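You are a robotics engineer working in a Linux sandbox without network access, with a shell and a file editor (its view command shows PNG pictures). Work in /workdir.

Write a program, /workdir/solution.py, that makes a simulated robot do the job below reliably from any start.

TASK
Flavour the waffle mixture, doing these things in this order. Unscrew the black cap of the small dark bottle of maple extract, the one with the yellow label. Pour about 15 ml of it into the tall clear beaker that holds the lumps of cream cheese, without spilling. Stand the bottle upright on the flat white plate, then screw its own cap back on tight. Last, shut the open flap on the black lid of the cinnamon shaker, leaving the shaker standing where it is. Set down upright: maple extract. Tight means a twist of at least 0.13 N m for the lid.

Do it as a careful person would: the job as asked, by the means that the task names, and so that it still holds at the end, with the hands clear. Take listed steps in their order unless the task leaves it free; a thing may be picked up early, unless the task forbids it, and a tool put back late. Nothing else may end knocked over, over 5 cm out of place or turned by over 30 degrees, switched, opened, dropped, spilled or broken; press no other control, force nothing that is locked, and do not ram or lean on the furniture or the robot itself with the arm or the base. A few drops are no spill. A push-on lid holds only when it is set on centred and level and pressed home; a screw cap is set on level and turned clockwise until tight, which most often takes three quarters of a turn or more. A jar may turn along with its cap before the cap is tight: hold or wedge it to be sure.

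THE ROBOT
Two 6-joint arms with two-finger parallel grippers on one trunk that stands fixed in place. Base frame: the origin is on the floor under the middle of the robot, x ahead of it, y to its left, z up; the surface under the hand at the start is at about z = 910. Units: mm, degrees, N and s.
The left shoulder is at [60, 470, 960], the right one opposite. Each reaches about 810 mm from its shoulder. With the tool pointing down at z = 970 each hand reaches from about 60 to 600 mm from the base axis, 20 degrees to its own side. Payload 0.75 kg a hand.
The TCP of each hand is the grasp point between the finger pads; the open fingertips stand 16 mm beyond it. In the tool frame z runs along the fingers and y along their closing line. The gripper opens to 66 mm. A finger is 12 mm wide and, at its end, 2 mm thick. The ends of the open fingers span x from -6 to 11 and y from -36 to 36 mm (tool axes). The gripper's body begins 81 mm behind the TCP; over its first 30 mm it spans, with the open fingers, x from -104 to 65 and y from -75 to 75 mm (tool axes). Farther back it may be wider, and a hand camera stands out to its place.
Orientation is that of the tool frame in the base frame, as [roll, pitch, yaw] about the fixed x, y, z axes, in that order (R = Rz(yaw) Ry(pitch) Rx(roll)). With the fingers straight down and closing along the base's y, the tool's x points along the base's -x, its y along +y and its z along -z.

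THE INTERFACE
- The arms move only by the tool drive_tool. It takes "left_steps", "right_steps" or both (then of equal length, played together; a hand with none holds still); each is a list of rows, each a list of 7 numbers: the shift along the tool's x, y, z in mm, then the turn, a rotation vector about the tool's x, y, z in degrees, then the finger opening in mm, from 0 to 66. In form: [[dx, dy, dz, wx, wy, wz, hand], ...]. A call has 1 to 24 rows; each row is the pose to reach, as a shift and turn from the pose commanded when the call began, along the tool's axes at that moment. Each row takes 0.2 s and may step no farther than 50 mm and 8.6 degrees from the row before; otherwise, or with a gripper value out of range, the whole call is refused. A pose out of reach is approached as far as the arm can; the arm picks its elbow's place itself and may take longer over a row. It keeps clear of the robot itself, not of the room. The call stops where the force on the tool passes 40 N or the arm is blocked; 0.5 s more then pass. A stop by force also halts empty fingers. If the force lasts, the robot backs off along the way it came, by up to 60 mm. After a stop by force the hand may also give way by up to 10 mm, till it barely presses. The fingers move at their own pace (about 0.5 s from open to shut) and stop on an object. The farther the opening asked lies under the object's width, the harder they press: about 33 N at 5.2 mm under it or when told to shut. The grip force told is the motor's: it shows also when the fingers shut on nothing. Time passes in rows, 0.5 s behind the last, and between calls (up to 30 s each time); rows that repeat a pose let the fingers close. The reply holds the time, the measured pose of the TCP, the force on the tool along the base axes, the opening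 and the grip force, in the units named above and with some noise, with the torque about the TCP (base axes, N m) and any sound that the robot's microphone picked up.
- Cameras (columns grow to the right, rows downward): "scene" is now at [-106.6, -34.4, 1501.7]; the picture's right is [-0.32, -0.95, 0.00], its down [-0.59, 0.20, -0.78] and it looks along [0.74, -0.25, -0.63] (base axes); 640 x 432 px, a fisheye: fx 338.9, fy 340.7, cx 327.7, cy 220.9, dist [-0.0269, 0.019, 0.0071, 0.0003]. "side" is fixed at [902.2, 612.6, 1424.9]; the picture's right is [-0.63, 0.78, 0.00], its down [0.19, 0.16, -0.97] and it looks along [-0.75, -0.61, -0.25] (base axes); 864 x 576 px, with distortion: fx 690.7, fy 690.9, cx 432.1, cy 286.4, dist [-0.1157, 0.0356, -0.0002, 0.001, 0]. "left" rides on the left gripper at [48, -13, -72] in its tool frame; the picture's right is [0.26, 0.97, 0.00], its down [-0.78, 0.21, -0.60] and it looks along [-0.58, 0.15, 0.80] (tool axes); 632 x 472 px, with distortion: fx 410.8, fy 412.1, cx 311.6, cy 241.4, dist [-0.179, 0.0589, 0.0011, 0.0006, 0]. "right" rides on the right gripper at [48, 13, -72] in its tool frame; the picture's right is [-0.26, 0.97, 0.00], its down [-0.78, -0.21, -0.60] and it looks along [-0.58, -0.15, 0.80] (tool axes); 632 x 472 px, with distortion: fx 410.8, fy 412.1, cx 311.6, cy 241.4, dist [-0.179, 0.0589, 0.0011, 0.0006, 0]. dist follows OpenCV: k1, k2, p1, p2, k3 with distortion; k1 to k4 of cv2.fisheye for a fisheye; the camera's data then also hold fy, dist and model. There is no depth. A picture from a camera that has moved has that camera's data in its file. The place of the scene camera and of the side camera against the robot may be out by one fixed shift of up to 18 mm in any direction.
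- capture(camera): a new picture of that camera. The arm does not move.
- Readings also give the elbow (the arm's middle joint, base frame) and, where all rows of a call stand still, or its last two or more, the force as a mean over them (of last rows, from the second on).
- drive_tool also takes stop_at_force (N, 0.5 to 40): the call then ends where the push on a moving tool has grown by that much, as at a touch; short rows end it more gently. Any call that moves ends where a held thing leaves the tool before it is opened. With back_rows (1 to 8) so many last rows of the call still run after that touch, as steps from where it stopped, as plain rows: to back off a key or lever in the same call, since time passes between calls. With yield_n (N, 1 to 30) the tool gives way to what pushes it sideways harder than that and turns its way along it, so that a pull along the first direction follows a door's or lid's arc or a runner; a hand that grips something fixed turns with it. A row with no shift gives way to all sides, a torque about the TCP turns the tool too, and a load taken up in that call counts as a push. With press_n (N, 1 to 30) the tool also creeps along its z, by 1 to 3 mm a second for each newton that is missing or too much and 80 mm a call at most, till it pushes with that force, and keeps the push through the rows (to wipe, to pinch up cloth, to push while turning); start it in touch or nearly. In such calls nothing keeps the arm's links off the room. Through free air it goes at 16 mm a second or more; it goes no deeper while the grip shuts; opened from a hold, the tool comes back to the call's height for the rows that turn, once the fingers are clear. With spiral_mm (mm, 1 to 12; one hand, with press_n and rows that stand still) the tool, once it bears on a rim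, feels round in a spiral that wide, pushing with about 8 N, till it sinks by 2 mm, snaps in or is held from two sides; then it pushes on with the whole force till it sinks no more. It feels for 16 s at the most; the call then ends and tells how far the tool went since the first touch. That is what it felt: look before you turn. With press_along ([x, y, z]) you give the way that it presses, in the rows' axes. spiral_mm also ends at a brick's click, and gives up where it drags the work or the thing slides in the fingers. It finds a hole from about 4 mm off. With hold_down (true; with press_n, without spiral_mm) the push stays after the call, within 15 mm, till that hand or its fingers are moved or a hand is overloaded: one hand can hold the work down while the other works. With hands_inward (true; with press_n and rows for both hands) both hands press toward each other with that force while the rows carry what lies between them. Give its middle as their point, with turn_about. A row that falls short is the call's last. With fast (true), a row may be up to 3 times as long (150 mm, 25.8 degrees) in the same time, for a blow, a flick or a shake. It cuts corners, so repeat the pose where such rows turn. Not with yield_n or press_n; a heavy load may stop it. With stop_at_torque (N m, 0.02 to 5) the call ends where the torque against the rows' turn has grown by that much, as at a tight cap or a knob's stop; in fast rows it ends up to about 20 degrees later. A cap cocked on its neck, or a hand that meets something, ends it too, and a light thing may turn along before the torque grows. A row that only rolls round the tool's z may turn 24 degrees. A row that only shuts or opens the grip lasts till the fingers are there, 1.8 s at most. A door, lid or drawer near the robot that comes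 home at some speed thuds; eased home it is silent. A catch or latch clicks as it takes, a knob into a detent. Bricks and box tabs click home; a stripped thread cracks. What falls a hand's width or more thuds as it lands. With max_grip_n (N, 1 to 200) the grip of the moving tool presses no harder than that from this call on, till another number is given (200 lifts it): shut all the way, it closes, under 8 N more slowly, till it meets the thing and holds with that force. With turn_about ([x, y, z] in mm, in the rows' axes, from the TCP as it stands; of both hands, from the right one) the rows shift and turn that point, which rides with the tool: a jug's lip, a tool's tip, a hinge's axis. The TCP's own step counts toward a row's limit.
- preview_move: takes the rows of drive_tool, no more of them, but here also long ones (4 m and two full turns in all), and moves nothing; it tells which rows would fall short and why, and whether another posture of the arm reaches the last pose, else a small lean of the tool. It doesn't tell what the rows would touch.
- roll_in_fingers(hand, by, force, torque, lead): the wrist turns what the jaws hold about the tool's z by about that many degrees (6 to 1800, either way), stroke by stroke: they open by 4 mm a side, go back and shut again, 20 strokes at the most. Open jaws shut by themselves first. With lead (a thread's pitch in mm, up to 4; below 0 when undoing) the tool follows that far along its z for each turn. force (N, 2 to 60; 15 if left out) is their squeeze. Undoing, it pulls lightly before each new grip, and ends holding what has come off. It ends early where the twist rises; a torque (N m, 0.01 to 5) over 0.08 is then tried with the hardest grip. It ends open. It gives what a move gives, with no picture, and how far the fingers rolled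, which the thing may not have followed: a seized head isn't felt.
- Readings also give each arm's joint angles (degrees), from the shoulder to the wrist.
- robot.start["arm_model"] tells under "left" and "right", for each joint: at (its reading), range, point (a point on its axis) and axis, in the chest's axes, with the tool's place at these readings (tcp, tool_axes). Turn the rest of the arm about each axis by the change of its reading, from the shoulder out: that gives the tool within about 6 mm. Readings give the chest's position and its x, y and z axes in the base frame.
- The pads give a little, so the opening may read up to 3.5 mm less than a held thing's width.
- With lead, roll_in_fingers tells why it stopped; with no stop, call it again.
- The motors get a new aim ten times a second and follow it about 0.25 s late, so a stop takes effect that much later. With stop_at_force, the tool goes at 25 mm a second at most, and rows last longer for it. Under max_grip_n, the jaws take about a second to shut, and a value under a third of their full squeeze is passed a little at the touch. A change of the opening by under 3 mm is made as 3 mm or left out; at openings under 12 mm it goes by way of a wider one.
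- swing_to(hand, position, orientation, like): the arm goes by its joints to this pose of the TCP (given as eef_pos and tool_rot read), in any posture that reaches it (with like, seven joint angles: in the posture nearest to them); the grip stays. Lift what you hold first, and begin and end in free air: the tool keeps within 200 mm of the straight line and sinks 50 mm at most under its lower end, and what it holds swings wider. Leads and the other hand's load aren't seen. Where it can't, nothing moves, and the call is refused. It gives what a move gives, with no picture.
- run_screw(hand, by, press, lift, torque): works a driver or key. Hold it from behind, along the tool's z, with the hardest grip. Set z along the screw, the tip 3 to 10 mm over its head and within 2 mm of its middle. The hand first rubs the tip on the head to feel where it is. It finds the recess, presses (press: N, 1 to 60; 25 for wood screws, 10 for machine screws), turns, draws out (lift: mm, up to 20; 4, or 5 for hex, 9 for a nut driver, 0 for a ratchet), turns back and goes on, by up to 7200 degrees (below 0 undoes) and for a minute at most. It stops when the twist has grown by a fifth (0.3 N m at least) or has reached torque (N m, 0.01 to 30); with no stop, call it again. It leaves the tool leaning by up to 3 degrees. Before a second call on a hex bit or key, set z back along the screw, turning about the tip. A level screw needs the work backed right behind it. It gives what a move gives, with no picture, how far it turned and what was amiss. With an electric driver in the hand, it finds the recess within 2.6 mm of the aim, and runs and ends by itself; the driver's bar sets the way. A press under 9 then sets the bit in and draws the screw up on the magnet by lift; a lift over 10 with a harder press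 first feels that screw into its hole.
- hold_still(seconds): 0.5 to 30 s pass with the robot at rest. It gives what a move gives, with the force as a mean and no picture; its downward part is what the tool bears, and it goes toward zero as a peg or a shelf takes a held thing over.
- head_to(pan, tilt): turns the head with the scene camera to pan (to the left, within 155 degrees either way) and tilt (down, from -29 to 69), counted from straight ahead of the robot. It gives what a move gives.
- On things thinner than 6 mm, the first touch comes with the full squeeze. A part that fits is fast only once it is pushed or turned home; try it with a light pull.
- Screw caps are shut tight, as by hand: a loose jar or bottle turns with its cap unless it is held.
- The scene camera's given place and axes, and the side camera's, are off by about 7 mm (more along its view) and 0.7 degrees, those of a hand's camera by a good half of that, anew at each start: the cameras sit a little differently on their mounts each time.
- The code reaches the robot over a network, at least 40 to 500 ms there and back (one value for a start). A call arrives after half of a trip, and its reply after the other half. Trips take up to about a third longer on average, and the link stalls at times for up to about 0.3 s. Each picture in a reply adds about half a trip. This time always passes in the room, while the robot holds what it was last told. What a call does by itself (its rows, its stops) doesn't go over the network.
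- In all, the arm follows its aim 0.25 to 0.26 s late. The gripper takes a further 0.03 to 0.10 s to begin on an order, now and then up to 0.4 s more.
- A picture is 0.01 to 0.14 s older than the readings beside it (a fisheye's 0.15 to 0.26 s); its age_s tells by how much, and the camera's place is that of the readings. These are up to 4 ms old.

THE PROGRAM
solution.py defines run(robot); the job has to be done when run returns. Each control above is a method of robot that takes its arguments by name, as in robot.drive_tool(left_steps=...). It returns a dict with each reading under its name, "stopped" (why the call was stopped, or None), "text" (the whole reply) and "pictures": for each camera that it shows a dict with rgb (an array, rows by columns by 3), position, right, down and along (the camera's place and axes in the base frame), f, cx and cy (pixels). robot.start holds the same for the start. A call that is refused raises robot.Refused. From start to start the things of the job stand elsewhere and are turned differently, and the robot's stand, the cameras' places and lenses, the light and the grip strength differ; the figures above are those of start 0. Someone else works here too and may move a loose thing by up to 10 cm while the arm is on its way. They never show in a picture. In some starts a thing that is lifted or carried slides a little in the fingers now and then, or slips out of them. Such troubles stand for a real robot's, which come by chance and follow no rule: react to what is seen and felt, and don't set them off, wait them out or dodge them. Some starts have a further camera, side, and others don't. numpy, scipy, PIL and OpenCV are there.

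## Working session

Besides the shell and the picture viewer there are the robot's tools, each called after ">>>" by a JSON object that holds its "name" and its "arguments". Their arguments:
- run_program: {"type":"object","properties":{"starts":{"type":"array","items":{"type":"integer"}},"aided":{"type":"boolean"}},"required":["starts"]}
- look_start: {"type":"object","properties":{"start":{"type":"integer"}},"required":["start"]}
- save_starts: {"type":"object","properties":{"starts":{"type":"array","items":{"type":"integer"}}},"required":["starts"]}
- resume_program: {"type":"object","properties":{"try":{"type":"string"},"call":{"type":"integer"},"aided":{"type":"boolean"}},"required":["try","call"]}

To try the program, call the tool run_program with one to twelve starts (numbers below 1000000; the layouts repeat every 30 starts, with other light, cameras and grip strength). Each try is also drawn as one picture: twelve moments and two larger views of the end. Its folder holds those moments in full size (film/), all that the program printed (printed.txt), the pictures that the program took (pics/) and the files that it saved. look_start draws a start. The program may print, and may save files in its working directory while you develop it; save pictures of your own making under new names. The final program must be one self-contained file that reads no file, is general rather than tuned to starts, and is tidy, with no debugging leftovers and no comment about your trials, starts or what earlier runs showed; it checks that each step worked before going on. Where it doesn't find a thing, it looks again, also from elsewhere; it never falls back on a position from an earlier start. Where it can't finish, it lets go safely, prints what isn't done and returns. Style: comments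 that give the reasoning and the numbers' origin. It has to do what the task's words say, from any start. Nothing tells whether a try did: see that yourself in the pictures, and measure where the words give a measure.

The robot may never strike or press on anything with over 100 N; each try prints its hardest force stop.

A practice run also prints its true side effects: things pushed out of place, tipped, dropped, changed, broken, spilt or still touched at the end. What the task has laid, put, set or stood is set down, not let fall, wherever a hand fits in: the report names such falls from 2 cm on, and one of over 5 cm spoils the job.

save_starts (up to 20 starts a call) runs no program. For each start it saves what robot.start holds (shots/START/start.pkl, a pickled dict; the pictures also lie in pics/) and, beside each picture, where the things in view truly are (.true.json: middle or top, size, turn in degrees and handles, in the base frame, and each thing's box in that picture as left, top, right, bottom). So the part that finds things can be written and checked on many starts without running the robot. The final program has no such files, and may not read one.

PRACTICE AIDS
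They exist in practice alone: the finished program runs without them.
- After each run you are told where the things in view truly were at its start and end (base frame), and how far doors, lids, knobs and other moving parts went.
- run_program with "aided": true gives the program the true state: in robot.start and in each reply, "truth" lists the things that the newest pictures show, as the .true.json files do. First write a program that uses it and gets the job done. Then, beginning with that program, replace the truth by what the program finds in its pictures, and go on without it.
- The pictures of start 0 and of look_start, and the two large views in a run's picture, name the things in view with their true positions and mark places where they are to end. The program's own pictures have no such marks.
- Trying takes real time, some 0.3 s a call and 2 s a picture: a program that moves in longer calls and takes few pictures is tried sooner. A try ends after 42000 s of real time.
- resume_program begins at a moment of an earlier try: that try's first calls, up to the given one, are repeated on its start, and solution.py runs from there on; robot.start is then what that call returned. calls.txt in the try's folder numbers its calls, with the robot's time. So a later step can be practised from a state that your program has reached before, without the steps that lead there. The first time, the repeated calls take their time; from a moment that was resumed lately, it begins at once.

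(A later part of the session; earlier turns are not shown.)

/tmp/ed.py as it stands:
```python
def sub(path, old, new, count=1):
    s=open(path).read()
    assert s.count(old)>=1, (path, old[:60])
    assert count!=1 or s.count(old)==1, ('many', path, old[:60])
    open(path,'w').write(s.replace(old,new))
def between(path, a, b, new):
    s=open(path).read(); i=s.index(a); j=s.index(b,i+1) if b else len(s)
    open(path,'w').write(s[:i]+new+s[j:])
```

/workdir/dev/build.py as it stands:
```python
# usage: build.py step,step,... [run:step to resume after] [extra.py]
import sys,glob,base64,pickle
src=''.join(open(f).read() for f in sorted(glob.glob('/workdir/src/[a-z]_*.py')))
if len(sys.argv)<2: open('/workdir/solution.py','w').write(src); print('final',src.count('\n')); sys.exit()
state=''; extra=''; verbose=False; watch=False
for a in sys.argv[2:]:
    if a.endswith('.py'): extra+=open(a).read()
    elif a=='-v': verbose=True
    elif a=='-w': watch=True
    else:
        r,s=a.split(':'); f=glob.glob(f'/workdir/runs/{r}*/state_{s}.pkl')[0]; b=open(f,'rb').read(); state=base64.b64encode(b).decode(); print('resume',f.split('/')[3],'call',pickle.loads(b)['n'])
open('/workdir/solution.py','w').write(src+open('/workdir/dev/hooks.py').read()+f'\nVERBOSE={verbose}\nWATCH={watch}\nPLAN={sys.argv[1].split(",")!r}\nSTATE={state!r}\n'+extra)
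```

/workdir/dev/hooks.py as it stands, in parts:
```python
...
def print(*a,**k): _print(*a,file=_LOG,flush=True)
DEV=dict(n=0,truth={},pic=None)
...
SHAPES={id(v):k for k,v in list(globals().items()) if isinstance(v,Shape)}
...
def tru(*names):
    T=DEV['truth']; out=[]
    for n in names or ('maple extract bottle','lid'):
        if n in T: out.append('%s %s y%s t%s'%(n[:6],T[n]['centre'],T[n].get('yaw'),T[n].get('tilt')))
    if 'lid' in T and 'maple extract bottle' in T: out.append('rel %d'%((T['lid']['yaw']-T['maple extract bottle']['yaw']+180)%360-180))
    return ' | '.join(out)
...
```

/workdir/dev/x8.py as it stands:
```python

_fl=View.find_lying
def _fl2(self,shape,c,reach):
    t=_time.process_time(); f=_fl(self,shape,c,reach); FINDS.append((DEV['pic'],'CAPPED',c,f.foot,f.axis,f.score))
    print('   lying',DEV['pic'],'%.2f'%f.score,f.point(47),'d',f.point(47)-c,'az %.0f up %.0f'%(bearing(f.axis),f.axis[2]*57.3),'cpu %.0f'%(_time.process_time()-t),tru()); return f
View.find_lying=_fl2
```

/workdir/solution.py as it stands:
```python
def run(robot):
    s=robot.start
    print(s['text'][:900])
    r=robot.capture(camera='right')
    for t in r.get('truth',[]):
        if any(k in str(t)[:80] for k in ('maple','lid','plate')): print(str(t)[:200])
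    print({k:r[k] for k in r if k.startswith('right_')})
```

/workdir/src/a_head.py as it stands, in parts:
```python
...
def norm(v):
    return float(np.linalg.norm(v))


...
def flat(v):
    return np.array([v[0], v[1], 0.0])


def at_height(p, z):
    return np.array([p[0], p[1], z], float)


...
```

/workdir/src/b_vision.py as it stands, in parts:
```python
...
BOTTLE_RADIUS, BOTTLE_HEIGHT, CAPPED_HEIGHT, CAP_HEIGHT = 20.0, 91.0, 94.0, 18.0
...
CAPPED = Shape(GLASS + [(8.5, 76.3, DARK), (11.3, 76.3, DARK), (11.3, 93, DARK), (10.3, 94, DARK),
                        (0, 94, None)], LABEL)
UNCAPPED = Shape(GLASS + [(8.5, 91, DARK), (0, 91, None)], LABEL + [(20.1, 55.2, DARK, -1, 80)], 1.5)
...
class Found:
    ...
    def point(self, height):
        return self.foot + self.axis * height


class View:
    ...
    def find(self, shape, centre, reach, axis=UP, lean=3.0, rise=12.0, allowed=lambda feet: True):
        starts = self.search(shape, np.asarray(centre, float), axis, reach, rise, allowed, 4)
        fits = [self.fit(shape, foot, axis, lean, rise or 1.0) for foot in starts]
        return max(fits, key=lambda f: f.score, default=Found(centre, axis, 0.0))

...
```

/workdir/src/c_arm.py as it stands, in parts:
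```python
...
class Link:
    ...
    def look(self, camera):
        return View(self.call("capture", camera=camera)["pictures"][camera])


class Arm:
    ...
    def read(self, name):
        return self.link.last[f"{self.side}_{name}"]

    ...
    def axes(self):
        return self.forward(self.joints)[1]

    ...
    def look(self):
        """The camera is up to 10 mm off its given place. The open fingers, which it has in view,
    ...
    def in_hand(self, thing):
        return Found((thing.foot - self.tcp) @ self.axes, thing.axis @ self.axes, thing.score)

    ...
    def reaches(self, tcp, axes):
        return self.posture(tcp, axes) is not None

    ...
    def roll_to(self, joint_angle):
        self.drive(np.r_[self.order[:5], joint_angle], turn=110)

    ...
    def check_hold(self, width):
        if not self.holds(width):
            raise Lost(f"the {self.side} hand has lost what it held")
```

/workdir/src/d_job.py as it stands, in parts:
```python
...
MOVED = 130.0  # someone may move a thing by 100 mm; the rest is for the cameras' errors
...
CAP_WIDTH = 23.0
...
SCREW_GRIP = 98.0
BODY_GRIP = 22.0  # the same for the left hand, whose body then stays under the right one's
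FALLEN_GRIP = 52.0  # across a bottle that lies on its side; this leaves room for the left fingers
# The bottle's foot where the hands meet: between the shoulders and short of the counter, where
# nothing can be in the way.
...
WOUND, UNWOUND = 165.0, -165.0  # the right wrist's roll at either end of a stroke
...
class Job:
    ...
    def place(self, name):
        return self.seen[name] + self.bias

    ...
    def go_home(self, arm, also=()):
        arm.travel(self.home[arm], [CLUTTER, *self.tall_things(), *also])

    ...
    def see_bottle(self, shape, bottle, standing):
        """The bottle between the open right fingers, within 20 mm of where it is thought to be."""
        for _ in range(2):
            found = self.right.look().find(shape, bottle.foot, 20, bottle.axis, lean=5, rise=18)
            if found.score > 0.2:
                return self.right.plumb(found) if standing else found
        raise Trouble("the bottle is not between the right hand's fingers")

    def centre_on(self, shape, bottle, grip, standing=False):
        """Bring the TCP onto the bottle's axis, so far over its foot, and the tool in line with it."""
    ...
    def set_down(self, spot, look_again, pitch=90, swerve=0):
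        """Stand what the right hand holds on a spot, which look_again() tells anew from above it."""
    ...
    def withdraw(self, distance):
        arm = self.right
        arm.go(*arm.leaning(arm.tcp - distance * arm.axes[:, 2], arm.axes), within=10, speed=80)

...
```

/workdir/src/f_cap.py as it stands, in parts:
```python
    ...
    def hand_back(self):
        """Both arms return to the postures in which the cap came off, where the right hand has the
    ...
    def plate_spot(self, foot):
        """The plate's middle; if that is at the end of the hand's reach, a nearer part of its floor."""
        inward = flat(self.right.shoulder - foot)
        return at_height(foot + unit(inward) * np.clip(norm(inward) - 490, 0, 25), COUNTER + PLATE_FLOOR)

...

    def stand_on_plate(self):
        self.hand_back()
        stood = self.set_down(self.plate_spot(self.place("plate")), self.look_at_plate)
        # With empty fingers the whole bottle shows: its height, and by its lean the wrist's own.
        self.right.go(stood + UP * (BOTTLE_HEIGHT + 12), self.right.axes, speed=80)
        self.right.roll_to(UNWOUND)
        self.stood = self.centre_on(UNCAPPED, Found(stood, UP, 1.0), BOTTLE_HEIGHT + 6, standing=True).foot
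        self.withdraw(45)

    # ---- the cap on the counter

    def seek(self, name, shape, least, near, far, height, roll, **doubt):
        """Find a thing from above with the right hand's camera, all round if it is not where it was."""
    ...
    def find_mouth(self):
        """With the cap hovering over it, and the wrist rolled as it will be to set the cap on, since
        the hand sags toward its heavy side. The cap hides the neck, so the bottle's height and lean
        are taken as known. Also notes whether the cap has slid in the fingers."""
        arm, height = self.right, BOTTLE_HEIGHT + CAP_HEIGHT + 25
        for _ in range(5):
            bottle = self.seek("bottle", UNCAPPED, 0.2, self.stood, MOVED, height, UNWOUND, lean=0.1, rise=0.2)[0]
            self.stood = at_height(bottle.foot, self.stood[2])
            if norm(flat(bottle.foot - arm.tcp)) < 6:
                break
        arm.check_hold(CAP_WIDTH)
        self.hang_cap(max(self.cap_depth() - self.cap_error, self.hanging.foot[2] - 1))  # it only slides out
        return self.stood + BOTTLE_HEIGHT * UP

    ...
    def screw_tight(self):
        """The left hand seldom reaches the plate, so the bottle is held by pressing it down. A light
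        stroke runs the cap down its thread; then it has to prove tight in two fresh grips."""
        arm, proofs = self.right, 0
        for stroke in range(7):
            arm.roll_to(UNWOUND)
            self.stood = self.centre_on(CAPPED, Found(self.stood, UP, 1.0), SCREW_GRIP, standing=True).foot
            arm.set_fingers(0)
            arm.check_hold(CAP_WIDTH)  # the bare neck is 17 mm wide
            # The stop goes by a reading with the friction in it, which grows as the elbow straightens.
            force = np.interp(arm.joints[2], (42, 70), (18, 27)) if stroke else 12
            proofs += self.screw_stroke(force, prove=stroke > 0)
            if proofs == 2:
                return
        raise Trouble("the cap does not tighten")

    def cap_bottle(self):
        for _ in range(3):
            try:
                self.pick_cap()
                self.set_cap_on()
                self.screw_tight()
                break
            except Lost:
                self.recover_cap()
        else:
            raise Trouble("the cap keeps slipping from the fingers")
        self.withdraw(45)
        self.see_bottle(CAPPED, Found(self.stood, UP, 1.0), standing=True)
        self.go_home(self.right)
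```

```bash
cd /workdir; python3 - <<'E'
exec(open('/tmp/ed.py').read())
p='src/f_cap.py'
between(p,'    def stand_on_plate(self):','    # ---- the cap on the counter','''    def hover(self, shape, least, height, **doubt):
        """Bring the TCP so high over the foot of the standing bottle, and note where that is now."""
        for _ in range(5):
            bottle = self.seek("bottle", shape, least, self.stood, MOVED, height, UNWOUND, **doubt)[0]
            self.stood = at_height(bottle.foot, self.stood[2])
            if norm(flat(bottle.foot - self.right.tcp)) < 6:
                break

    def follow_bottle(self, shape):
        """Make sure that the bottle stands under the open hand. It can shift as the fingers open,
        and 20 mm off their axis they would strike it as they roll; it is then found from higher up."""
        arm = self.right
        seen = arm.look().find(shape, self.stood, 20, lean=5, rise=18)
        if seen.score < 0.25 or norm(arm.in_hand(seen).point(BOTTLE_HEIGHT)[:2]) > 14:
            height = arm.tcp[2] - self.stood[2]
            self.withdraw(max(LOOKOUT - height, 5))
            self.hover(shape, 0.3, LOOKOUT, lean=5, rise=15)
            arm.go(self.stood + (height + 5) * UP, arm.axes, speed=60)

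    def round_neck(self, shape, grip):
        """Unwind the wrist and centre the open fingers on the standing bottle."""
        self.follow_bottle(shape)
        self.right.roll_to(UNWOUND)
        self.stood = self.centre_on(shape, Found(self.stood, UP, 1.0), grip, standing=True).foot

    def stand_on_plate(self):
        self.hand_back()
        self.stood = self.set_down(self.plate_spot(self.place("plate")), self.look_at_plate)
        # With empty fingers the whole bottle shows: its height, and by its lean the wrist's own.
        self.right.go(self.stood + UP * (BOTTLE_HEIGHT + 12), self.right.axes, speed=80)
        self.round_neck(UNCAPPED, BOTTLE_HEIGHT + 6)
        self.withdraw(45)

''')
sub(p,'''        arm, height = self.right, BOTTLE_HEIGHT + CAP_HEIGHT + 25
        for _ in range(5):
            bottle = self.seek("bottle", UNCAPPED, 0.2, self.stood, MOVED, height, UNWOUND, lean=0.1, rise=0.2)[0]
            self.stood = at_height(bottle.foot, self.stood[2])
            if norm(flat(bottle.foot - arm.tcp)) < 6:
                break
        arm.check_hold(CAP_WIDTH)
''','''        self.hover(UNCAPPED, 0.2, BOTTLE_HEIGHT + CAP_HEIGHT + 25, lean=0.1, rise=0.2)
        self.right.check_hold(CAP_WIDTH)
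''')
sub(p,'''            arm.roll_to(UNWOUND)
            self.stood = self.centre_on(CAPPED, Found(self.stood, UP, 1.0), SCREW_GRIP, standing=True).foot
''','''            self.round_neck(CAPPED, SCREW_GRIP)
''')
sub(p,'''        self.see_bottle(CAPPED, Found(self.stood, UP, 1.0), standing=True)
''','''        self.follow_bottle(CAPPED)
''')
sub('src/d_job.py','''BODY_GRIP = 22.0  # the same for the left hand, whose body then stays under the right one's
''','''BODY_GRIP = 22.0  # the same for the left hand, whose body then stays under the right one's
LOOKOUT = 140.0  # and to look for it from above, with the fingertips 30 mm over its cap
''')
E
sed -i 's/^LOOKOUT = 140.0  # and to look for it from above, with the fingertips 30 mm over its cap/LOOKOUT = 140.0  # the right TCP over its foot to look for it, with the fingertips 30 mm over the cap/' src/d_job.py
grep -n "see_bottle\|BOTTLE_HEIGHT =\|BOTTLE_HEIGHT,\|CAPPED_HEIGHT =" src/*.py | head; grep -n "def find" -A42 src/b_vision.py | sed -n 1,70p; cat dev/x14.py dev/x12.py | cut -c1-200 | head -50
```

```text
src/b_vision.py:151:BOTTLE_RADIUS, BOTTLE_HEIGHT, CAPPED_HEIGHT, CAP_HEIGHT = 20.0, 91.0, 94.0, 18.0
src/d_job.py:221:    def see_bottle(self, shape, bottle, standing):
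src/d_job.py:233:            bottle = self.see_bottle(shape, bottle, standing)
372:    def find(self, shape, centre, reach, axis=UP, lean=3.0, rise=12.0, allowed=lambda feet: True):
373-        starts = self.search(shape, np.asarray(centre, float), axis, reach, rise, allowed, 4)
374-        fits = [self.fit(shape, foot, axis, lean, rise or 1.0) for foot in starts]
375-        return max(fits, key=lambda f: f.score, default=Found(centre, axis, 0.0))
376-
377:    def find_lying(self, shape, centre, reach):
378-        """A thing on its side, pointing any way, with its middle level with centre and within reach."""
379-        pixel = norm(self.eye - centre) / self.focal
380-        step = max(2 * pixel, 2.0)
381-        grid = np.array([(x, y, 0) for x, y in itertools.product(np.arange(-reach, reach, step), repeat=2)])
382-        fits = []
383-        for axis in map(heading, range(0, 360, 15)):
384-            foot = centre - shape.middle * axis
385-            frame = self.frame(foot, axis)
386-            points, outward, kinds = (part[::3] for part in shape.outline(*(frame @ (self.eye - foot))[::2]))
387-            pixels, across = self.lay(foot + grid[:, None] + points @ frame, outward @ frame)
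388-            scores = self.rate(shape, None, self.edges(pixels, across, kinds, 0.8 * step / pixel), kinds)
389-            fits.append(self.fit(shape, foot + grid[np.argmax(scores)], axis, lean=4, rise=20))
390-        return max(fits, key=lambda f: f.score)

_ss=Job.screw_stroke
def _ss2(self,f,prove):
    r=_ss(self,f,prove); self.link.look('right'); print('== stroke %.1f'%f,r,tru(),tru('side plate')); return r
Job.screw_stroke=_ss2
_pu3=Arm.push
def _pu4(self,more,roll=0.,**k):
    if k: self.link.look('right'); print('   before nip',tru())
    r=_pu3(self,more,roll,**k); print('      P %.1f'%self.pressing()); return r
Arm.push=_pu4

_pu=Arm.push
def _pu2(self,more,roll=0.,**k):
    r=_pu(self,more,roll,**k)
    if more>9.5: show(self,'push %d'%more); print([l for l in self.link.last['text'].split('\n') if 'so far' in l])
    return r
Arm.push=_pu2
def deaf(job):
    class S(set):
        def __contains__(s,x): return False
    job.link.heard=S()
    job.shut_flap()
```

```bash
cd /workdir; cat > dev/x17.py <<'E'

def go_on(job):
    job.seen=dict(beaker=np.array([450,46,910.]),shaker=np.array([380,180,910.]),plate=np.array([342,-172,910.]),bottle=np.array([342,-172,910.]))
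    job.home[job.right]=np.array([0.1,-19.3,90.7,-0.1,108.9,-0.2]); job.spot=np.array([400,-560,910.])
    job.stood=at_height(job.right.tcp,job.right.tcp[2]-100)
    job.screw_tight(); job.withdraw(45); job.follow_bottle(CAPPED); job.go_home(job.right)
E
cat > dev/x18.py <<'E'

_fb=Job.follow_bottle
FB=dict(n=0)
def _fb2(self,shape):
    a=self.right; FB['n']+=1
    if SHOVE and FB['n'] in SHOVE:
        d=flat(a.axes[:,0])*(28 if FB['n']%2 else -28)
        if a.reaches(a.tcp+d,a.axes): a.go(a.tcp+d,a.axes,speed=60); self.stood=self.stood+d; print('SHOVED',d)
    n=DEV['n']; _fb(self,shape); print('FOLLOW',FB['n'],SHAPES[id(shape)],'calls',DEV['n']-n,self.stood,tru())
Job.follow_bottle=_fb2
SHOVE=(1,3,4)
E
python3 dev/build.py go_on,shut_flap dev/x4.py dev/x8.py dev/x12.py dev/x14.py dev/x16.py dev/x17.py
```

```text
(no output)
```

>>> {"name": "resume_program", "arguments": {"try": "090_start188", "call": 365, "aided": true}}

```text
start 188: the program ran to its end; ended at 720 s after 111 calls; force stops 3, the hardest at 40 N; side effects: none; picture: runs/093_start188/film.png
truly, at the start (base frame, mm): maple extract bottle middle [364.0, 30.0, 955.0], turned -102.0 degrees; mixing beaker middle [450.0, 46.0, 1005.0], turned -90.0 degrees; side plate middle [342.0, -172.0, 920.0], turned 19.0 degrees; cinnamon shaker flap middle [379.0, 180.0, 1055.0], turned to 88.0 degrees (shut 0.0, open 110.0); tongs middle [514.0, -431.0, 925.0], turned -90.0 degrees; cinnamon shaker cap middle [380.0, 180.0, 1029.0], turned -90.0 degrees; cereal bowl middle [564.0, 377.0, 962.0], turned -90.0 degrees; cinnamon shaker middle [380.0, 180.0, 972.0], turned -90.0 degrees; stick blender middle [575.0, -341.0, 940.0], turned -90.0 degrees; blender button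 middle [575.0, -232.0, 969.0], slid to -0.0 (shut 0.0, open 3.0); paper towel middle [640.0, -638.0, 911.0], its own corners [[503.0, -568.0, 911.0], [508.0, -718.0, 911.0], [777.0, -708.0, 911.0], [772.0, -558.0, 911.0]], 100% lying open
truly, at the end (base frame, mm): maple extract bottle middle [372.0, -185.0, 962.0], turned -42.0 degrees; mixing beaker middle [450.0, 46.0, 1005.0], turned -90.0 degrees; side plate middle [342.0, -172.0, 920.0], turned 19.0 degrees; cinnamon shaker flap middle [366.0, 180.0, 1041.0], turned to -0.0 degrees (shut 0.0, open 110.0); tongs middle [514.0, -431.0, 925.0], turned -90.0 degrees; lid middle [372.0, -185.0, 1002.0], turned 19.0 degrees; cinnamon shaker cap middle [380.0, 180.0, 1029.0], turned -90.0 degrees; cereal bowl middle [564.0, 377.0, 962.0], turned -90.0 degrees; cinnamon shaker middle [380.0, 180.0, 972.0], turned -90.0 degrees; stick blender middle [575.0, -341.0, 940.0], turned -90.0 degrees; blender button middle [575.0, -232.0, 969.0], slid to -0.0 (shut 0.0, open 3.0)
truly, parts that move: cinnamon shaker flap turns from 0 (shut) to 110 (open) degrees: 88 at the start, -0 to 88 on the way, -0 at the end; blender button slides from 0 (shut) to 3 (open) mm: -0 at the start, -0 to -0 on the way, -0 at the end; left gadget drawer slides from 0 (shut) to 360 (open) mm: 0 at the start, 0 to 0 on the way, 0 at the end; cutlery drawer slides from 0 (shut) to 360 (open) mm: 0 at the start, 0 to 0 on the way, 0 at the end
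```

```bash
cd /workdir; grep -E "find|==|FAIL|STOP" runs/093_start188/log.txt | cut -c1-170 | head -14; python3 dev/build.py fetch_bottle,hand_to_left,unscrew,park_cap,pour,stand_on_plate,cap_bottle,shut_flap dev/x4.py dev/x8.py dev/x12.py dev/x14.py dev/x18.py
```

```text
   find (1, 'right') CAPPED 0.41 [ 353.3 -180.1  918.1] d [15.7 -7.3 -2.4] lean [ 0.1 -2.8]
   find (4, 'right') CAPPED 0.46 [ 351.5 -177.6  915.7] d [13.9 -4.7 -4.8] lean [ 3.2 -4.1]
   find (6, 'right') CAPPED 0.43 [ 352.5 -177.5  917.1] d [ 1.   0.1 -3.4] lean [ 2.8 -4.2]
   find (9, 'right') CAPPED 0.55 [ 355.3 -179.1  918.4] d [ 2.8 -1.6 -2.1] lean [ 3.  -4.2]
   find (18, 'right') CAPPED 0.54 [ 371.8 -201.7  920. ] d [0.3 0.1 0.2] lean [ 0.3 -0.1]
== stroke 12.0 False maple  [368.0, -191.0, 962.0] y-78.0 t0 | lid [368.0, -191.0, 1002.0] y-14.0 t0 | rel 64 side p [342.0, -172.0, 920.0] y19.0 t0 | rel 64
   find (35, 'right') CAPPED 0.58 [ 372.8 -202.   919.9] d [-0.4  0.3 -0. ] lean [-0.3  0.1]
   find (37, 'right') CAPPED 0.53 [ 372.9 -202.8  919.7] d [-0.3 -0.6 -0.3] lean [0.  0.1]
   STOP 48 stopped in row 1 (right hand): the force on the tool passed its limit at 40 N (the readings are from after the stop); the commanded pose is now the measured on
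== stroke 27.0 True maple  [368.0, -189.0, 962.0] y120.0 t0 | lid [368.0, -189.0, 1002.0] y-178.0 t0 | rel 62 side p [342.0, -172.0, 920.0] y19.0 t0 | rel 62
   find (52, 'right') CAPPED 0.49 [ 371.5 -200.5  919.8] d [-1.6  1.7  0.1] lean [-0.5 -1.2]
   find (54, 'right') CAPPED 0.46 [ 373.3 -199.9  919.6] d [ 0.3  2.3 -0.1] lean [ 0.1 -0.2]
   find (60, 'right') CAPPED 0.51 [ 374.2 -201.2  921. ] d [ 0.4 -0.2  1.4] lean [-0.1  0. ]
   find (68, 'right') CAPPED 0.50 [ 373.5 -201.1  919.5] d [-0.1 -0.1 -1.5] lean [-0.1  0.1]
```

>>> {"name": "run_program", "arguments": {"starts": [41,39,31,32,53,57], "aided": true}}

```text
start 41: the program ran to its end; ended at 544 s after 399 calls; force stops 1, the hardest at 40 N; side effects: none; picture: runs/094_start41/film.png
truly, at the start (base frame, mm): maple extract bottle middle [562.0, -35.0, 955.0], turned 61.0 degrees; mixing beaker middle [605.0, 125.0, 1005.0], turned 98.0 degrees; side plate middle [535.0, -244.0, 920.0], turned 134.0 degrees; cinnamon shaker flap middle [579.0, 280.0, 1055.0], turned to 88.0 degrees (shut 0.0, open 110.0); cinnamon shaker cap middle [580.0, 280.0, 1029.0], turned -90.0 degrees; cinnamon shaker middle [580.0, 280.0, 972.0], turned -90.0 degrees
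truly, at the end (base frame, mm): maple extract bottle middle [517.0, -258.0, 962.0], turned -156.0 degrees; mixing beaker middle [605.0, 125.0, 1005.0], turned 98.0 degrees; side plate middle [535.0, -244.0, 920.0], turned 133.0 degrees; cinnamon shaker flap middle [566.0, 280.0, 1041.0], turned to -0.0 degrees (shut 0.0, open 110.0); lid middle [517.0, -258.0, 1002.0], turned -88.0 degrees; cinnamon shaker cap middle [580.0, 280.0, 1029.0], turned -90.0 degrees; cinnamon shaker middle [580.0, 280.0, 972.0], turned -90.0 degrees
truly, parts that move: cinnamon shaker flap turns from 0 (shut) to 110 (open) degrees: 88 at the start, -0 to 88 on the way, -0 at the end; blender button slides from 0 (shut) to 3 (open) mm: -0 at the start, -0 to -0 on the way, -0 at the end; left gadget drawer slides from 0 (shut) to 360 (open) mm: 0 at the start, 0 to 0 on the way, 0 at the end; right gadget drawer slides from 0 (shut) to 360 (open) mm: 0 at the start, 0 to 0 on the way, 0 at the end; cutlery drawer slides from 0 (shut) to 360 (open) mm: 0 at the start, 0 to 0 on the way, 0 at the end

start 39: the program ran to its end; ended at 509 s after 431 calls; force stops 4, the hardest at 41 N; side effects: none; picture: runs/094_start39/film.png
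truly, at the start (base frame, mm): maple extract bottle middle [475.0, -138.0, 955.0], turned 114.0 degrees; mixing beaker middle [500.0, 18.0, 1005.0], turned 178.0 degrees; side plate middle [376.0, -448.0, 920.0], turned 40.0 degrees; cinnamon shaker flap middle [429.0, 130.0, 1055.0], turned to 88.0 degrees (shut 0.0, open 110.0); tongs middle [564.0, -481.0, 925.0], turned -90.0 degrees; cinnamon shaker cap middle [430.0, 130.0, 1029.0], turned -90.0 degrees; cereal bowl middle [614.0, 327.0, 962.0], turned -90.0 degrees; lid middle [475.0, -138.0, 995.0], turned 114.0 degrees; cinnamon shaker middle [430.0, 130.0, 972.0], turned -90.0 degrees; stick blender middle [625.0, -391.0, 940.0], turned -90.0 degrees; blender button middle [625.0, -282.0, 969.0], slid to -0.0 (shut 0.0, open 3.0)
truly, at the end (base frame, mm): maple extract bottle middle [372.0, -440.0, 962.0], turned -139.0 degrees; mixing beaker middle [500.0, 18.0, 1005.0], turned 178.0 degrees; side plate middle [376.0, -448.0, 920.0], turned 39.0 degrees; cinnamon shaker flap middle [416.0, 130.0, 1041.0], turned to -0.0 degrees (shut 0.0, open 110.0); lid middle [372.0, -440.0, 1002.0], turned -74.0 degrees; tongs middle [564.0, -481.0, 925.0], turned -90.0 degrees; cinnamon shaker cap middle [430.0, 130.0, 1029.0], turned -90.0 degrees; cereal bowl middle [614.0, 327.0, 962.0], turned -90.0 degrees; cinnamon shaker middle [430.0, 130.0, 972.0], turned -90.0 degrees; stick blender middle [625.0, -391.0, 940.0], turned -90.0 degrees; blender button middle [625.0, -282.0, 969.0], slid to -0.0 (shut 0.0, open 3.0)
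truly, parts that move: cinnamon shaker flap turns from 0 (shut) to 110 (open) degrees: 88 at the start, -0 to 88 on the way, -0 at the end; blender button slides from 0 (shut) to 3 (open) mm: -0 at the start, -0 to -0 on the way, -0 at the end; left gadget drawer slides from 0 (shut) to 360 (open) mm: 0 at the start, 0 to 0 on the way, 0 at the end; right gadget drawer slides from 0 (shut) to 360 (open) mm: 0 at the start, 0 to 0 on the way, 0 at the end; cutlery drawer slides from 0 (shut) to 360 (open) mm: 0 at the start, 0 to 0 on the way, 0 at the end

start 31: the program ran to its end; ended at 624 s after 411 calls; force stops 2, the hardest at 40 N; side effects: none; picture: runs/094_start31/film.png
truly, at the start (base frame, mm): maple extract bottle middle [551.0, -137.0, 955.0], turned 64.0 degrees; mixing beaker middle [419.0, -100.0, 1005.0], turned 9.0 degrees; side plate middle [445.0, -391.0, 920.0], turned 161.0 degrees; cinnamon shaker flap middle [479.0, 80.0, 1055.0], turned to 88.0 degrees (shut 0.0, open 110.0); tongs middle [614.0, -531.0, 925.0], turned -90.0 degrees; cream cheese slice middle [421.0, -115.0, 971.0]; blender button middle [675.0, -332.0, 969.0], slid to -0.0 (shut 0.0, open 3.0); stick blender middle [675.0, -441.0, 940.0], turned -90.0 degrees; cream cheese lump middle [415.0, -101.0, 939.0]; lid middle [551.0, -137.0, 995.0], turned 64.0 degrees
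truly, at the end (base frame, mm): maple extract bottle middle [451.0, -388.0, 962.0], turned 138.0 degrees; mixing beaker middle [419.0, -100.0, 1005.0], turned 9.0 degrees; side plate middle [445.0, -391.0, 920.0], turned 160.0 degrees; cinnamon shaker flap middle [469.0, 81.0, 1041.0], turned to -0.0 degrees (shut 0.0, open 110.0); lid middle [451.0, -388.0, 1002.0], turned -163.0 degrees; tongs middle [614.0, -531.0, 925.0], turned -90.0 degrees; cream cheese slice middle [421.0, -115.0, 971.0]
truly, parts that move: cinnamon shaker flap turns from 0 (shut) to 110 (open) degrees: 88 at the start, -0 to 88 on the way, -0 at the end; blender button slides from 0 (shut) to 3 (open) mm: -0 at the start, -0 to -0 on the way, -0 at the end; left gadget drawer slides from 0 (shut) to 360 (open) mm: 0 at the start, 0 to 0 on the way, 0 at the end; right gadget drawer slides from 0 (shut) to 360 (open) mm: 0 at the start, 0 to 0 on the way, 0 at the end; cutlery drawer slides from 0 (shut) to 360 (open) mm: 0 at the start, 0 to 0 on the way, 0 at the end

start 32: the program ran to its end; ended at 519 s after 392 calls; force stops 0; side effects: none; picture: runs/094_start32/film.png
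truly, at the start (base frame, mm): maple extract bottle middle [265.0, -144.0, 955.0], turned -91.0 degrees; mixing beaker middle [316.0, 0.0, 1005.0], turned 110.0 degrees; side plate middle [335.0, -310.0, 920.0], turned -104.0 degrees; cinnamon shaker flap middle [379.0, 180.0, 1055.0], turned to 88.0 degrees (shut 0.0, open 110.0); tongs middle [514.0, -431.0, 925.0], turned -90.0 degrees; cinnamon shaker cap middle [380.0, 180.0, 1029.0], turned -90.0 degrees; cereal bowl middle [564.0, 377.0, 962.0], turned -90.0 degrees; blender beater disc middle [575.0, -517.0, 940.0], turned to -0.0 degrees (shut 0.0, open 360.0); cinnamon shaker middle [380.0, 180.0, 972.0], turned -90.0 degrees; lid middle [265.0, -144.0, 995.0], turned -91.0 degrees; stick blender middle [575.0, -341.0, 940.0], turned -90.0 degrees; blender button middle [575.0, -232.0, 969.0], slid to -0.0 (shut 0.0, open 3.0)
truly, at the end (base frame, mm): maple extract bottle middle [338.0, -311.0, 962.0], turned 39.0 degrees; mixing beaker middle [316.0, 0.0, 1005.0], turned 110.0 degrees; side plate middle [335.0, -310.0, 920.0], turned -104.0 degrees; cinnamon shaker flap middle [366.0, 180.0, 1041.0], turned to -0.0 degrees (shut 0.0, open 110.0); lid middle [338.0, -311.0, 1002.0], turned 106.0 degrees; cinnamon shaker cap middle [380.0, 180.0, 1029.0], turned -90.0 degrees; tongs middle [514.0, -431.0, 925.0], turned -90.0 degrees; cereal bowl middle [564.0, 377.0, 962.0], turned -90.0 degrees; cinnamon shaker middle [380.0, 180.0, 972.0], turned -90.0 degrees; blender beater disc middle [575.0, -517.0, 940.0], turned to -0.0 degrees (shut 0.0, open 360.0); stick blender middle [575.0, -341.0, 940.0], turned -90.0 degrees; blender button middle [575.0, -232.0, 969.0], slid to -0.0 (shut 0.0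, open 3.0)
truly, parts that move: cinnamon shaker flap turns from 0 (shut) to 110 (open) degrees: 88 at the start, -0 to 88 on the way, -0 at the end; blender beater disc turns from 0 (shut) to 360 (open) degrees: -0 at the start, -0 to -0 on the way, -0 at the end; blender button slides from 0 (shut) to 3 (open) mm: -0 at the start, -0 to -0 on the way, -0 at the end; left gadget drawer slides from 0 (shut) to 360 (open) mm: 0 at the start, 0 to 0 on the way, 0 at the end; cutlery drawer slides from 0 (shut) to 360 (open) mm: 0 at the start, 0 to 0 on the way, 0 at the end; right gadget drawer slides from 0 (shut) to 360 (open) mm: 0 at the start, 0 to 0 on the way, 0 at the end

start 53: the program ran to its end; ended at 475 s after 344 calls; force stops 2, the hardest at 40 N; side effects: none; picture: runs/094_start53/film.png
truly, at the start (base frame, mm): maple extract bottle middle [395.0, -147.0, 955.0], turned 108.0 degrees; mixing beaker middle [382.0, 47.0, 1005.0], turned -60.0 degrees; side plate middle [334.0, -384.0, 920.0], turned 163.0 degrees; cinnamon shaker flap middle [379.0, 180.0, 1055.0], turned to 88.0 degrees (shut 0.0, open 110.0); tongs middle [514.0, -431.0, 925.0], turned -90.0 degrees; cinnamon shaker cap middle [380.0, 180.0, 1029.0], turned -90.0 degrees; cereal bowl middle [564.0, 377.0, 962.0], turned -90.0 degrees; cinnamon shaker middle [380.0, 180.0, 972.0], turned -90.0 degrees; lid middle [395.0, -147.0, 995.0], turned 108.0 degrees; stick blender middle [575.0, -341.0, 940.0], turned -90.0 degrees; blender button middle [575.0, -232.0, 969.0], slid to -0.0 (shut 0.0, open 3.0)
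truly, at the end (base frame, mm): maple extract bottle middle [345.0, -412.0, 962.0], turned -116.0 degrees; mixing beaker middle [382.0, 47.0, 1005.0], turned -60.0 degrees; side plate middle [334.0, -384.0, 920.0], turned 163.0 degrees; cinnamon shaker flap middle [366.0, 180.0, 1041.0], turned to -0.0 degrees (shut 0.0, open 110.0); lid middle [345.0, -412.0, 1002.0], turned -65.0 degrees; cinnamon shaker cap middle [380.0, 180.0, 1029.0], turned -90.0 degrees; tongs middle [514.0, -431.0, 925.0], turned -90.0 degrees; cereal bowl middle [564.0, 377.0, 962.0], turned -90.0 degrees; cinnamon shaker middle [380.0, 180.0, 972.0], turned -90.0 degrees; stick blender middle [575.0, -341.0, 940.0], turned -90.0 degrees; blender button middle [575.0, -232.0, 969.0], slid to -0.0 (shut 0.0, open 3.0)
truly, parts that move: cinnamon shaker flap turns from 0 (shut) to 110 (open) degrees: 88 at the start, -0 to 88 on the way, -0 at the end; blender button slides from 0 (shut) to 3 (open) mm: -0 at the start, -0 to -0 on the way, -0 at the end; left gadget drawer slides from 0 (shut) to 360 (open) mm: 0 at the start, 0 to 0 on the way, 0 at the end; cutlery drawer slides from 0 (shut) to 360 (open) mm: 0 at the start, 0 to 0 on the way, 0 at the end; right gadget drawer slides from 0 (shut) to 360 (open) mm: 0 at the start, 0 to 0 on the way, 0 at the end

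start 57: the program ran to its end; ended at 537 s after 364 calls; force stops 1, the hardest at 40 N; side effects: none; picture: runs/094_start57/film.png
truly, at the start (base frame, mm): maple extract bottle middle [390.0, -70.0, 955.0], turned 139.0 degrees; mixing beaker middle [399.0, 64.0, 1005.0], turned 97.0 degrees; side plate middle [330.0, -260.0, 920.0], turned -145.0 degrees; cinnamon shaker flap middle [379.0, 180.0, 1055.0], turned to 88.0 degrees (shut 0.0, open 110.0); tongs middle [514.0, -431.0, 925.0], turned -90.0 degrees; cinnamon shaker cap middle [380.0, 180.0, 1029.0], turned -90.0 degrees; cereal bowl middle [564.0, 377.0, 962.0], turned -90.0 degrees; cinnamon shaker middle [380.0, 180.0, 972.0], turned -90.0 degrees; stick blender middle [575.0, -341.0, 940.0], turned -90.0 degrees; blender button middle [575.0, -232.0, 969.0], slid to -0.0 (shut 0.0, open 3.0); lid middle [390.0, -70.0, 995.0], turned 139.0 degrees
truly, at the end (base frame, mm): maple extract bottle middle [336.0, -254.0, 962.0], turned -68.0 degrees; mixing beaker middle [399.0, 64.0, 1005.0], turned 97.0 degrees; side plate middle [330.0, -260.0, 920.0], turned -146.0 degrees; cinnamon shaker flap middle [366.0, 180.0, 1041.0], turned to -0.0 degrees (shut 0.0, open 110.0); lid middle [336.0, -254.0, 1002.0], turned -3.0 degrees; cinnamon shaker cap middle [380.0, 180.0, 1029.0], turned -90.0 degrees; tongs middle [514.0, -431.0, 925.0], turned -90.0 degrees; cereal bowl middle [564.0, 377.0, 962.0], turned -90.0 degrees; cinnamon shaker middle [380.0, 180.0, 972.0], turned -90.0 degrees; stick blender middle [575.0, -341.0, 940.0], turned -90.0 degrees; blender button middle [575.0, -232.0, 969.0], slid to -0.0 (shut 0.0, open 3.0)
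truly, parts that move: cinnamon shaker flap turns from 0 (shut) to 110 (open) degrees: 88 at the start, -0 to 88 on the way, -0 at the end; blender button slides from 0 (shut) to 3 (open) mm: -0 at the start, -0 to -0 on the way, -0 at the end; left gadget drawer slides from 0 (shut) to 360 (open) mm: 0 at the start, 0 to 0 on the way, 0 at the end; cutlery drawer slides from 0 (shut) to 360 (open) mm: 0 at the start, 0 to 0 on the way, 0 at the end; right gadget drawer slides from 0 (shut) to 360 (open) mm: 0 at the start, 0 to 0 on the way, 0 at the end; cane syrup bottle flip lid turns from 0 (shut) to 150 (open) degrees: -0 at the start, -0 to -0 on the way, -0 at the end; blender beater disc turns from 0 (shut) to 360 (open) degrees: -0 at the start, -0 to -0 on the way, -0 at the end
```

```bash
cd /workdir; for f in runs/094_*/log.txt; do echo $f; grep -E "FOLLOW|FAIL|== stroke" $f | sed -E 's/maple +//; s/\| lid.*rel/rel/' | cut -c1-110 | paste - - ; done; cat dev/dose.py | head -40; cat src/e_pour.py
```

```text
runs/094_start31/log.txt
FOLLOW 1 UNCAPPED calls 9 [ 448.9 -396.3  920.4] [445.0, -390.0, 962.0] y161.0 t0 rel -135	FOLLOW 2 CAPPED calls 1 [ 451.8 -397.7  916.6] [444.0, -388.0, 962.0] y161.0 t0 rel -34
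== stroke 12.0 False [442.0, -389.0, 962.0] y81.0 t0 rel 77	FOLLOW 3 CAPPED calls 8 [ 447.1 -395.2  920.4] [442.0, -389.0, 962.0] y81.0 t0 rel 77
== stroke 27.0 True [443.0, -390.0, 962.0] y-61.0 t0 rel 59	FOLLOW 4 CAPPED calls 7 [ 447.8 -397.2  917.2] [443.0, -390.0, 962.0] y-61.0 t0 rel 59
== stroke 27.0 True [451.0, -388.0, 962.0] y138.0 t0 rel 59	FOLLOW 5 CAPPED calls 1 [ 448.3 -398.1  917.7] [451.0, -388.0, 962.0] y138.0 t0 rel 59
runs/094_start32/log.txt
FOLLOW 1 UNCAPPED calls 9 [ 335.5 -314.2  922.8] [335.0, -311.0, 962.0] y54.0 t0 rel -159	FOLLOW 2 CAPPED calls 1 [ 344.4 -316.4  917.7] [334.0, -310.0, 962.0] y51.0 t0 rel -26
== stroke 12.0 False [333.0, -312.0, 962.0] y-20.0 t0 rel 77	FOLLOW 3 CAPPED calls 8 [ 341.1 -315.1  921.9] [333.0, -312.0, 962.0] y-20.0 t0 rel 77
== stroke 27.0 True [336.0, -313.0, 962.0] y-168.0 t0 rel 69	FOLLOW 4 CAPPED calls 7 [ 345.5 -318.4  918.8] [336.0, -313.0, 962.0] y-168.0 t0 rel 69
== stroke 27.0 True [338.0, -311.0, 962.0] y39.0 t0 rel 67	FOLLOW 5 CAPPED calls 1 [ 345.  -318.1  918.6] [338.0, -311.0, 962.0] y39.0 t0 rel 67
runs/094_start39/log.txt
FOLLOW 1 UNCAPPED calls 9 [ 369.1 -456.1  921.8] [374.0, -447.0, 962.0] y-100.0 t0 rel -131	FOLLOW 2 CAPPED calls 1 [ 379.6 -460.1  917.3] [374.0, -448.0, 962.0] y-100.0 t0 rel -25
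== stroke 12.0 False [373.0, -446.0, 962.0] y-177.0 t0 rel 83	FOLLOW 3 CAPPED calls 8 [ 378.2 -458.7  918.7] [373.0, -446.0, 962.0] y-177.0 t0 rel 83
== stroke 27.0 True [371.0, -442.0, 962.0] y17.0 t0 rel 64	FOLLOW 4 CAPPED calls 7 [ 376.4 -453.4  918.5] [371.0, -442.0, 962.0] y17.0 t0 rel 64
== stroke 27.0 True [372.0, -440.0, 962.0] y-139.0 t0 rel 65	FOLLOW 5 CAPPED calls 1 [ 375.5 -454.   918.1] [372.0, -440.0, 962.0] y-139.0 t0 rel 65
runs/094_start41/log.txt
FOLLOW 1 UNCAPPED calls 9 [ 500.  -260.8  922.6] [511.0, -257.0, 962.0] y-135.0 t0 rel -131	FOLLOW 2 CAPPED calls 1 [ 513.  -258.3  918.4] [511.0, -258.0, 962.0] y-135.0 t0 rel -31
== stroke 12.0 False [512.0, -261.0, 962.0] y147.0 t0 rel 77	FOLLOW 3 CAPPED calls 8 [ 514.4 -260.6  918.9] [512.0, -261.0, 962.0] y147.0 t0 rel 77
== stroke 22.5 True [515.0, -260.0, 962.0] y-7.0 t0 rel 68	FOLLOW 4 CAPPED calls 7 [ 516.3 -261.4  919.3] [515.0, -260.0, 962.0] y-7.0 t0 rel 68
== stroke 22.1 True [517.0, -258.0, 962.0] y-156.0 t0 rel 68	FOLLOW 5 CAPPED calls 1 [ 516.1 -261.2  919. ] [517.0, -258.0, 962.0] y-156.0 t0 rel 68
runs/094_start53/log.txt
FOLLOW 1 UNCAPPED calls 9 [ 329.3 -395.3  921.5] [332.0, -382.0, 962.0] y-99.0 t0 rel -157	FOLLOW 2 CAPPED calls 1 [ 342.7 -402.5  916.4] [330.0, -383.0, 962.0] y-100.0 t0 rel -40
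== stroke 12.0 False [339.0, -403.0, 962.0] y-171.0 t0 rel 62	FOLLOW 3 CAPPED calls 10 [ 346.8 -423.6  920.7] [339.0, -403.0, 962.0] y-171.0 t0 rel 62
== stroke 27.0 True [339.0, -403.0, 962.0] y38.0 t0 rel 54	FOLLOW 4 CAPPED calls 7 [ 347.9 -422.5  917.5] [339.0, -403.0, 962.0] y38.0 t0 rel 54
== stroke 27.0 True [345.0, -412.0, 962.0] y-116.0 t0 rel 51	FOLLOW 5 CAPPED calls 1 [ 347.4 -422.6  917.4] [345.0, -412.0, 962.0] y-116.0 t0 rel 51
runs/094_start57/log.txt
FOLLOW 1 UNCAPPED calls 9 [ 316.6 -262.1  913.2] [325.0, -259.0, 962.0] y-57.0 t0 rel -168	FOLLOW 2 CAPPED calls 1 [ 326.9 -255.4  917.3] [326.0, -259.0, 962.0] y-57.0 t0 rel -30
== stroke 12.0 False [326.0, -260.0, 962.0] y-136.0 t0 rel 80	FOLLOW 3 CAPPED calls 8 [ 326.7 -256.4  919.5] [326.0, -260.0, 962.0] y-136.0 t0 rel 80
== stroke 27.0 True [327.0, -260.0, 962.0] y82.0 t0 rel 65	FOLLOW 4 CAPPED calls 7 [ 328.3 -255.6  917.9] [327.0, -260.0, 962.0] y82.0 t0 rel 65
== stroke 27.0 True [336.0, -254.0, 962.0] y-68.0 t0 rel 65	FOLLOW 5 CAPPED calls 1 [ 327.1 -256.6  918.1] [336.0, -254.0, 962.0] y-68.0 t0 rel 65
import sys,re,glob
for run in sorted(glob.glob(f'/workdir/runs/{int(sys.argv[1]):03d}_start*')):
    L=open(run+'/log.txt').read().split('\n'); out=[]
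    for l in L:
        m=re.match(r'\s+tip \d+ t \S+ tilt (\S+).* t(\d+)',l)
        if m: out.append(['%s/%s'%(m[1],m[2])])
        m=re.match(r'\s+band \d+ \[(.*)\] mean (\S+) seen (\S+)',l)
        if m: out[-1].append('%s,%s'%(m[1].split()[0],m[2]))
    print(run[-3:],' '.join(o[0]+':'+';'.join(o[1:]) for o in out if o[1:]!=['0.,0.0']))

    # ---- pouring

    def pour_pose(self, rim, height):
        """The left hand beside a rim, where rolling it tips the bottle's mouth over the opening."""
        left = self.left
        azimuth = left.azimuth(rim + POUR_SIDE * heading(left.azimuth(rim) + 90))
        beside = rim + POUR_SIDE * heading(azimuth + 90) - 6 * heading(azimuth)
        for pitch in (30, 25, 20):  # steeper keeps the gripper's body higher; flatter reaches farther
            joints = left.posture(beside + UP * HOVER + 30 * heading(azimuth), aim(azimuth, pitch), WRIST_DOWN)
            if joints is not None and joints[2] > 45:
                break
        return beside + UP * height, aim(azimuth, pitch)

    def line_up(self):
        """Bring the bottle over the rim. Each arm is up to 20 mm wrong about its own place, so the
        right hand's camera measures from bottle to beaker in one picture. Gives that camera's close
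        view of the beaker's floor with the beaker, or None if the beaker is not where it was."""
        left, right = self.left, self.right
        self.survey("beaker")
        left.go(left.tcp + 110 * UP, left.axes, within=10, speed=100)
        foot = self.place("beaker")
        tcp, axes = self.pour_pose(foot + UP * BEAKER_HEIGHT, HOVER)
        self.travel(left, tcp, axes, WRIST_DOWN, speed=120)
        axes = axes @ matrix(UP * READY_ROLL)
        left.go(tcp, axes, within=10)
        self.survey()
        if norm(self.place("beaker") - foot) > 20:
            return None
        azimuth = right.azimuth(foot)
        # The camera sits to one side, so this much aside it has the beaker between the fingers.
        aside = 1.6 * right.eye[1] * heading(azimuth + 90)
        self.travel(right, at_height(foot - 200 * heading(azimuth) + aside, 1075), aim(azimuth, 48), self.home[right])
        for reach in (50, 15, 15, 15, 15, 15, 15):
            view, believed = right.look(), left.in_room(self.held)
            beaker = view.find(BEAKER, foot, reach, lean=2, rise=20)
            bottle = view.find(UNCAPPED, believed.foot, 50, believed.axis, lean=5, rise=35)
            if beaker.score < 0.4 or bottle.score < 0.35:
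                return None
            foot = beaker.foot
            miss = self.pour_pose(beaker.point(BEAKER_HEIGHT), POUR_HEIGHT)[0] - bottle.point(BODY_GRIP)
            if norm(flat(miss)) < 6 and abs(miss[2]) < 4:
                break
            left.go(left.tcp + (flat(miss) if norm(flat(miss)) > 15 else miss), axes, within=2.5, speed=60)
        else:
            return None
        right.go(at_height(foot - 155 * heading(azimuth) + aside, COUNTER + 65), aim(azimuth, 52), within=8)
        self.link.call("hold_still", seconds=1)  # later pictures are compared with this one
        view = right.look()
        beaker = view.find(BEAKER, foot, 15, lean=2, rise=15)
        return (view, beaker) if beaker.score > 0.4 and norm(flat(beaker.foot - foot)) < 12 else None

    def tilt(self):
        return math.degrees(math.acos(self.left.in_room(self.held).axis[2]))

    def tip(self, degrees):
        if not self.left.drive(self.left.order + self.left.rolled(degrees), turn=20, rest=2):
            raise Trouble("the left hand was stopped while it poured")

    def dose(self, view, beaker):
        """Tip the bottle bit by bit while the extract gathers under the cheese. How full the bottle
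        is only decides when it begins to run; from then on a degree of tilt gives 2.1 ml. 15 ml stand
        4 mm deep, too little to read against the cheese; but the pool closes over the floor at 10 ml."""
        wall = np.array([ring(34, height, range(-65, 66)) for height in np.arange(10, 34, 0.25)])
        wall = beaker.foot + wall @ view.frame(beaker.foot, beaker.axis)
        empty = view.at(view.light, wall)
        in_sight = np.isfinite(empty).all(0)
        if in_sight.mean() < 0.5:
            raise Trouble("cannot see the beaker's floor")

        def covered():
            """The share that has turned dark of the 6 mm of floor that show before the cheese."""
            now = self.right.look()
            dark = 0.25 * (now.at(now.light, wall) < 0.55 * empty).sum(0)[in_sight]
            return np.minimum(dark / 6, 1).mean()

        self.tip(20)
        while (pool := covered()) < 0.05:
            if self.tilt() > 110:
                raise Trouble("nothing has reached the beaker")
            self.tip(3)
        utmost = self.tilt() + 7.5  # 16 ml past the first drops are enough, whatever is seen
        while pool < POOL_CLOSED and self.tilt() < utmost - 1:
            self.tip(2 if pool < 0.3 else 1.2)
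            pool = covered()
        self.tip(np.clip(utmost - self.tilt(), 0, 2.5))  # the last 5 ml
        return covered

    def back_to_station(self):
        """There the left hand hides nothing from the scene camera."""
        left = self.left
        self.go_home(self.right)
        tcp, axes = left.forward(self.station[left])[:2]
        if norm(tcp - left.tcp) > 20:
            self.travel(left, tcp + 110 * UP, axes, WRIST_UP, speed=120)
            left.go(tcp, axes, speed=80)
        left.check_hold(2 * BOTTLE_RADIUS)

    def pour(self):
        left = self.left
        for _ in range(4):
            if sight := self.line_up():
                break
            left.go(at_height(left.tcp, COUNTER + BEAKER_HEIGHT + HOVER), left.axes, within=10, speed=60)
            self.back_to_station()
        else:
            raise Trouble("cannot line the bottle up with the beaker")
        ready = left.order
        try:
            covered = self.dose(*sight)
            self.link.call("hold_still", seconds=0.5)
        finally:
            left.drive(ready)
            left.go(left.tcp + UP * (HOVER - POUR_HEIGHT), left.axes @ matrix(UP * -READY_ROLL), within=10, speed=60)
        if covered() < POOL_CLOSED:
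            raise Trouble("too little has reached the beaker")
```

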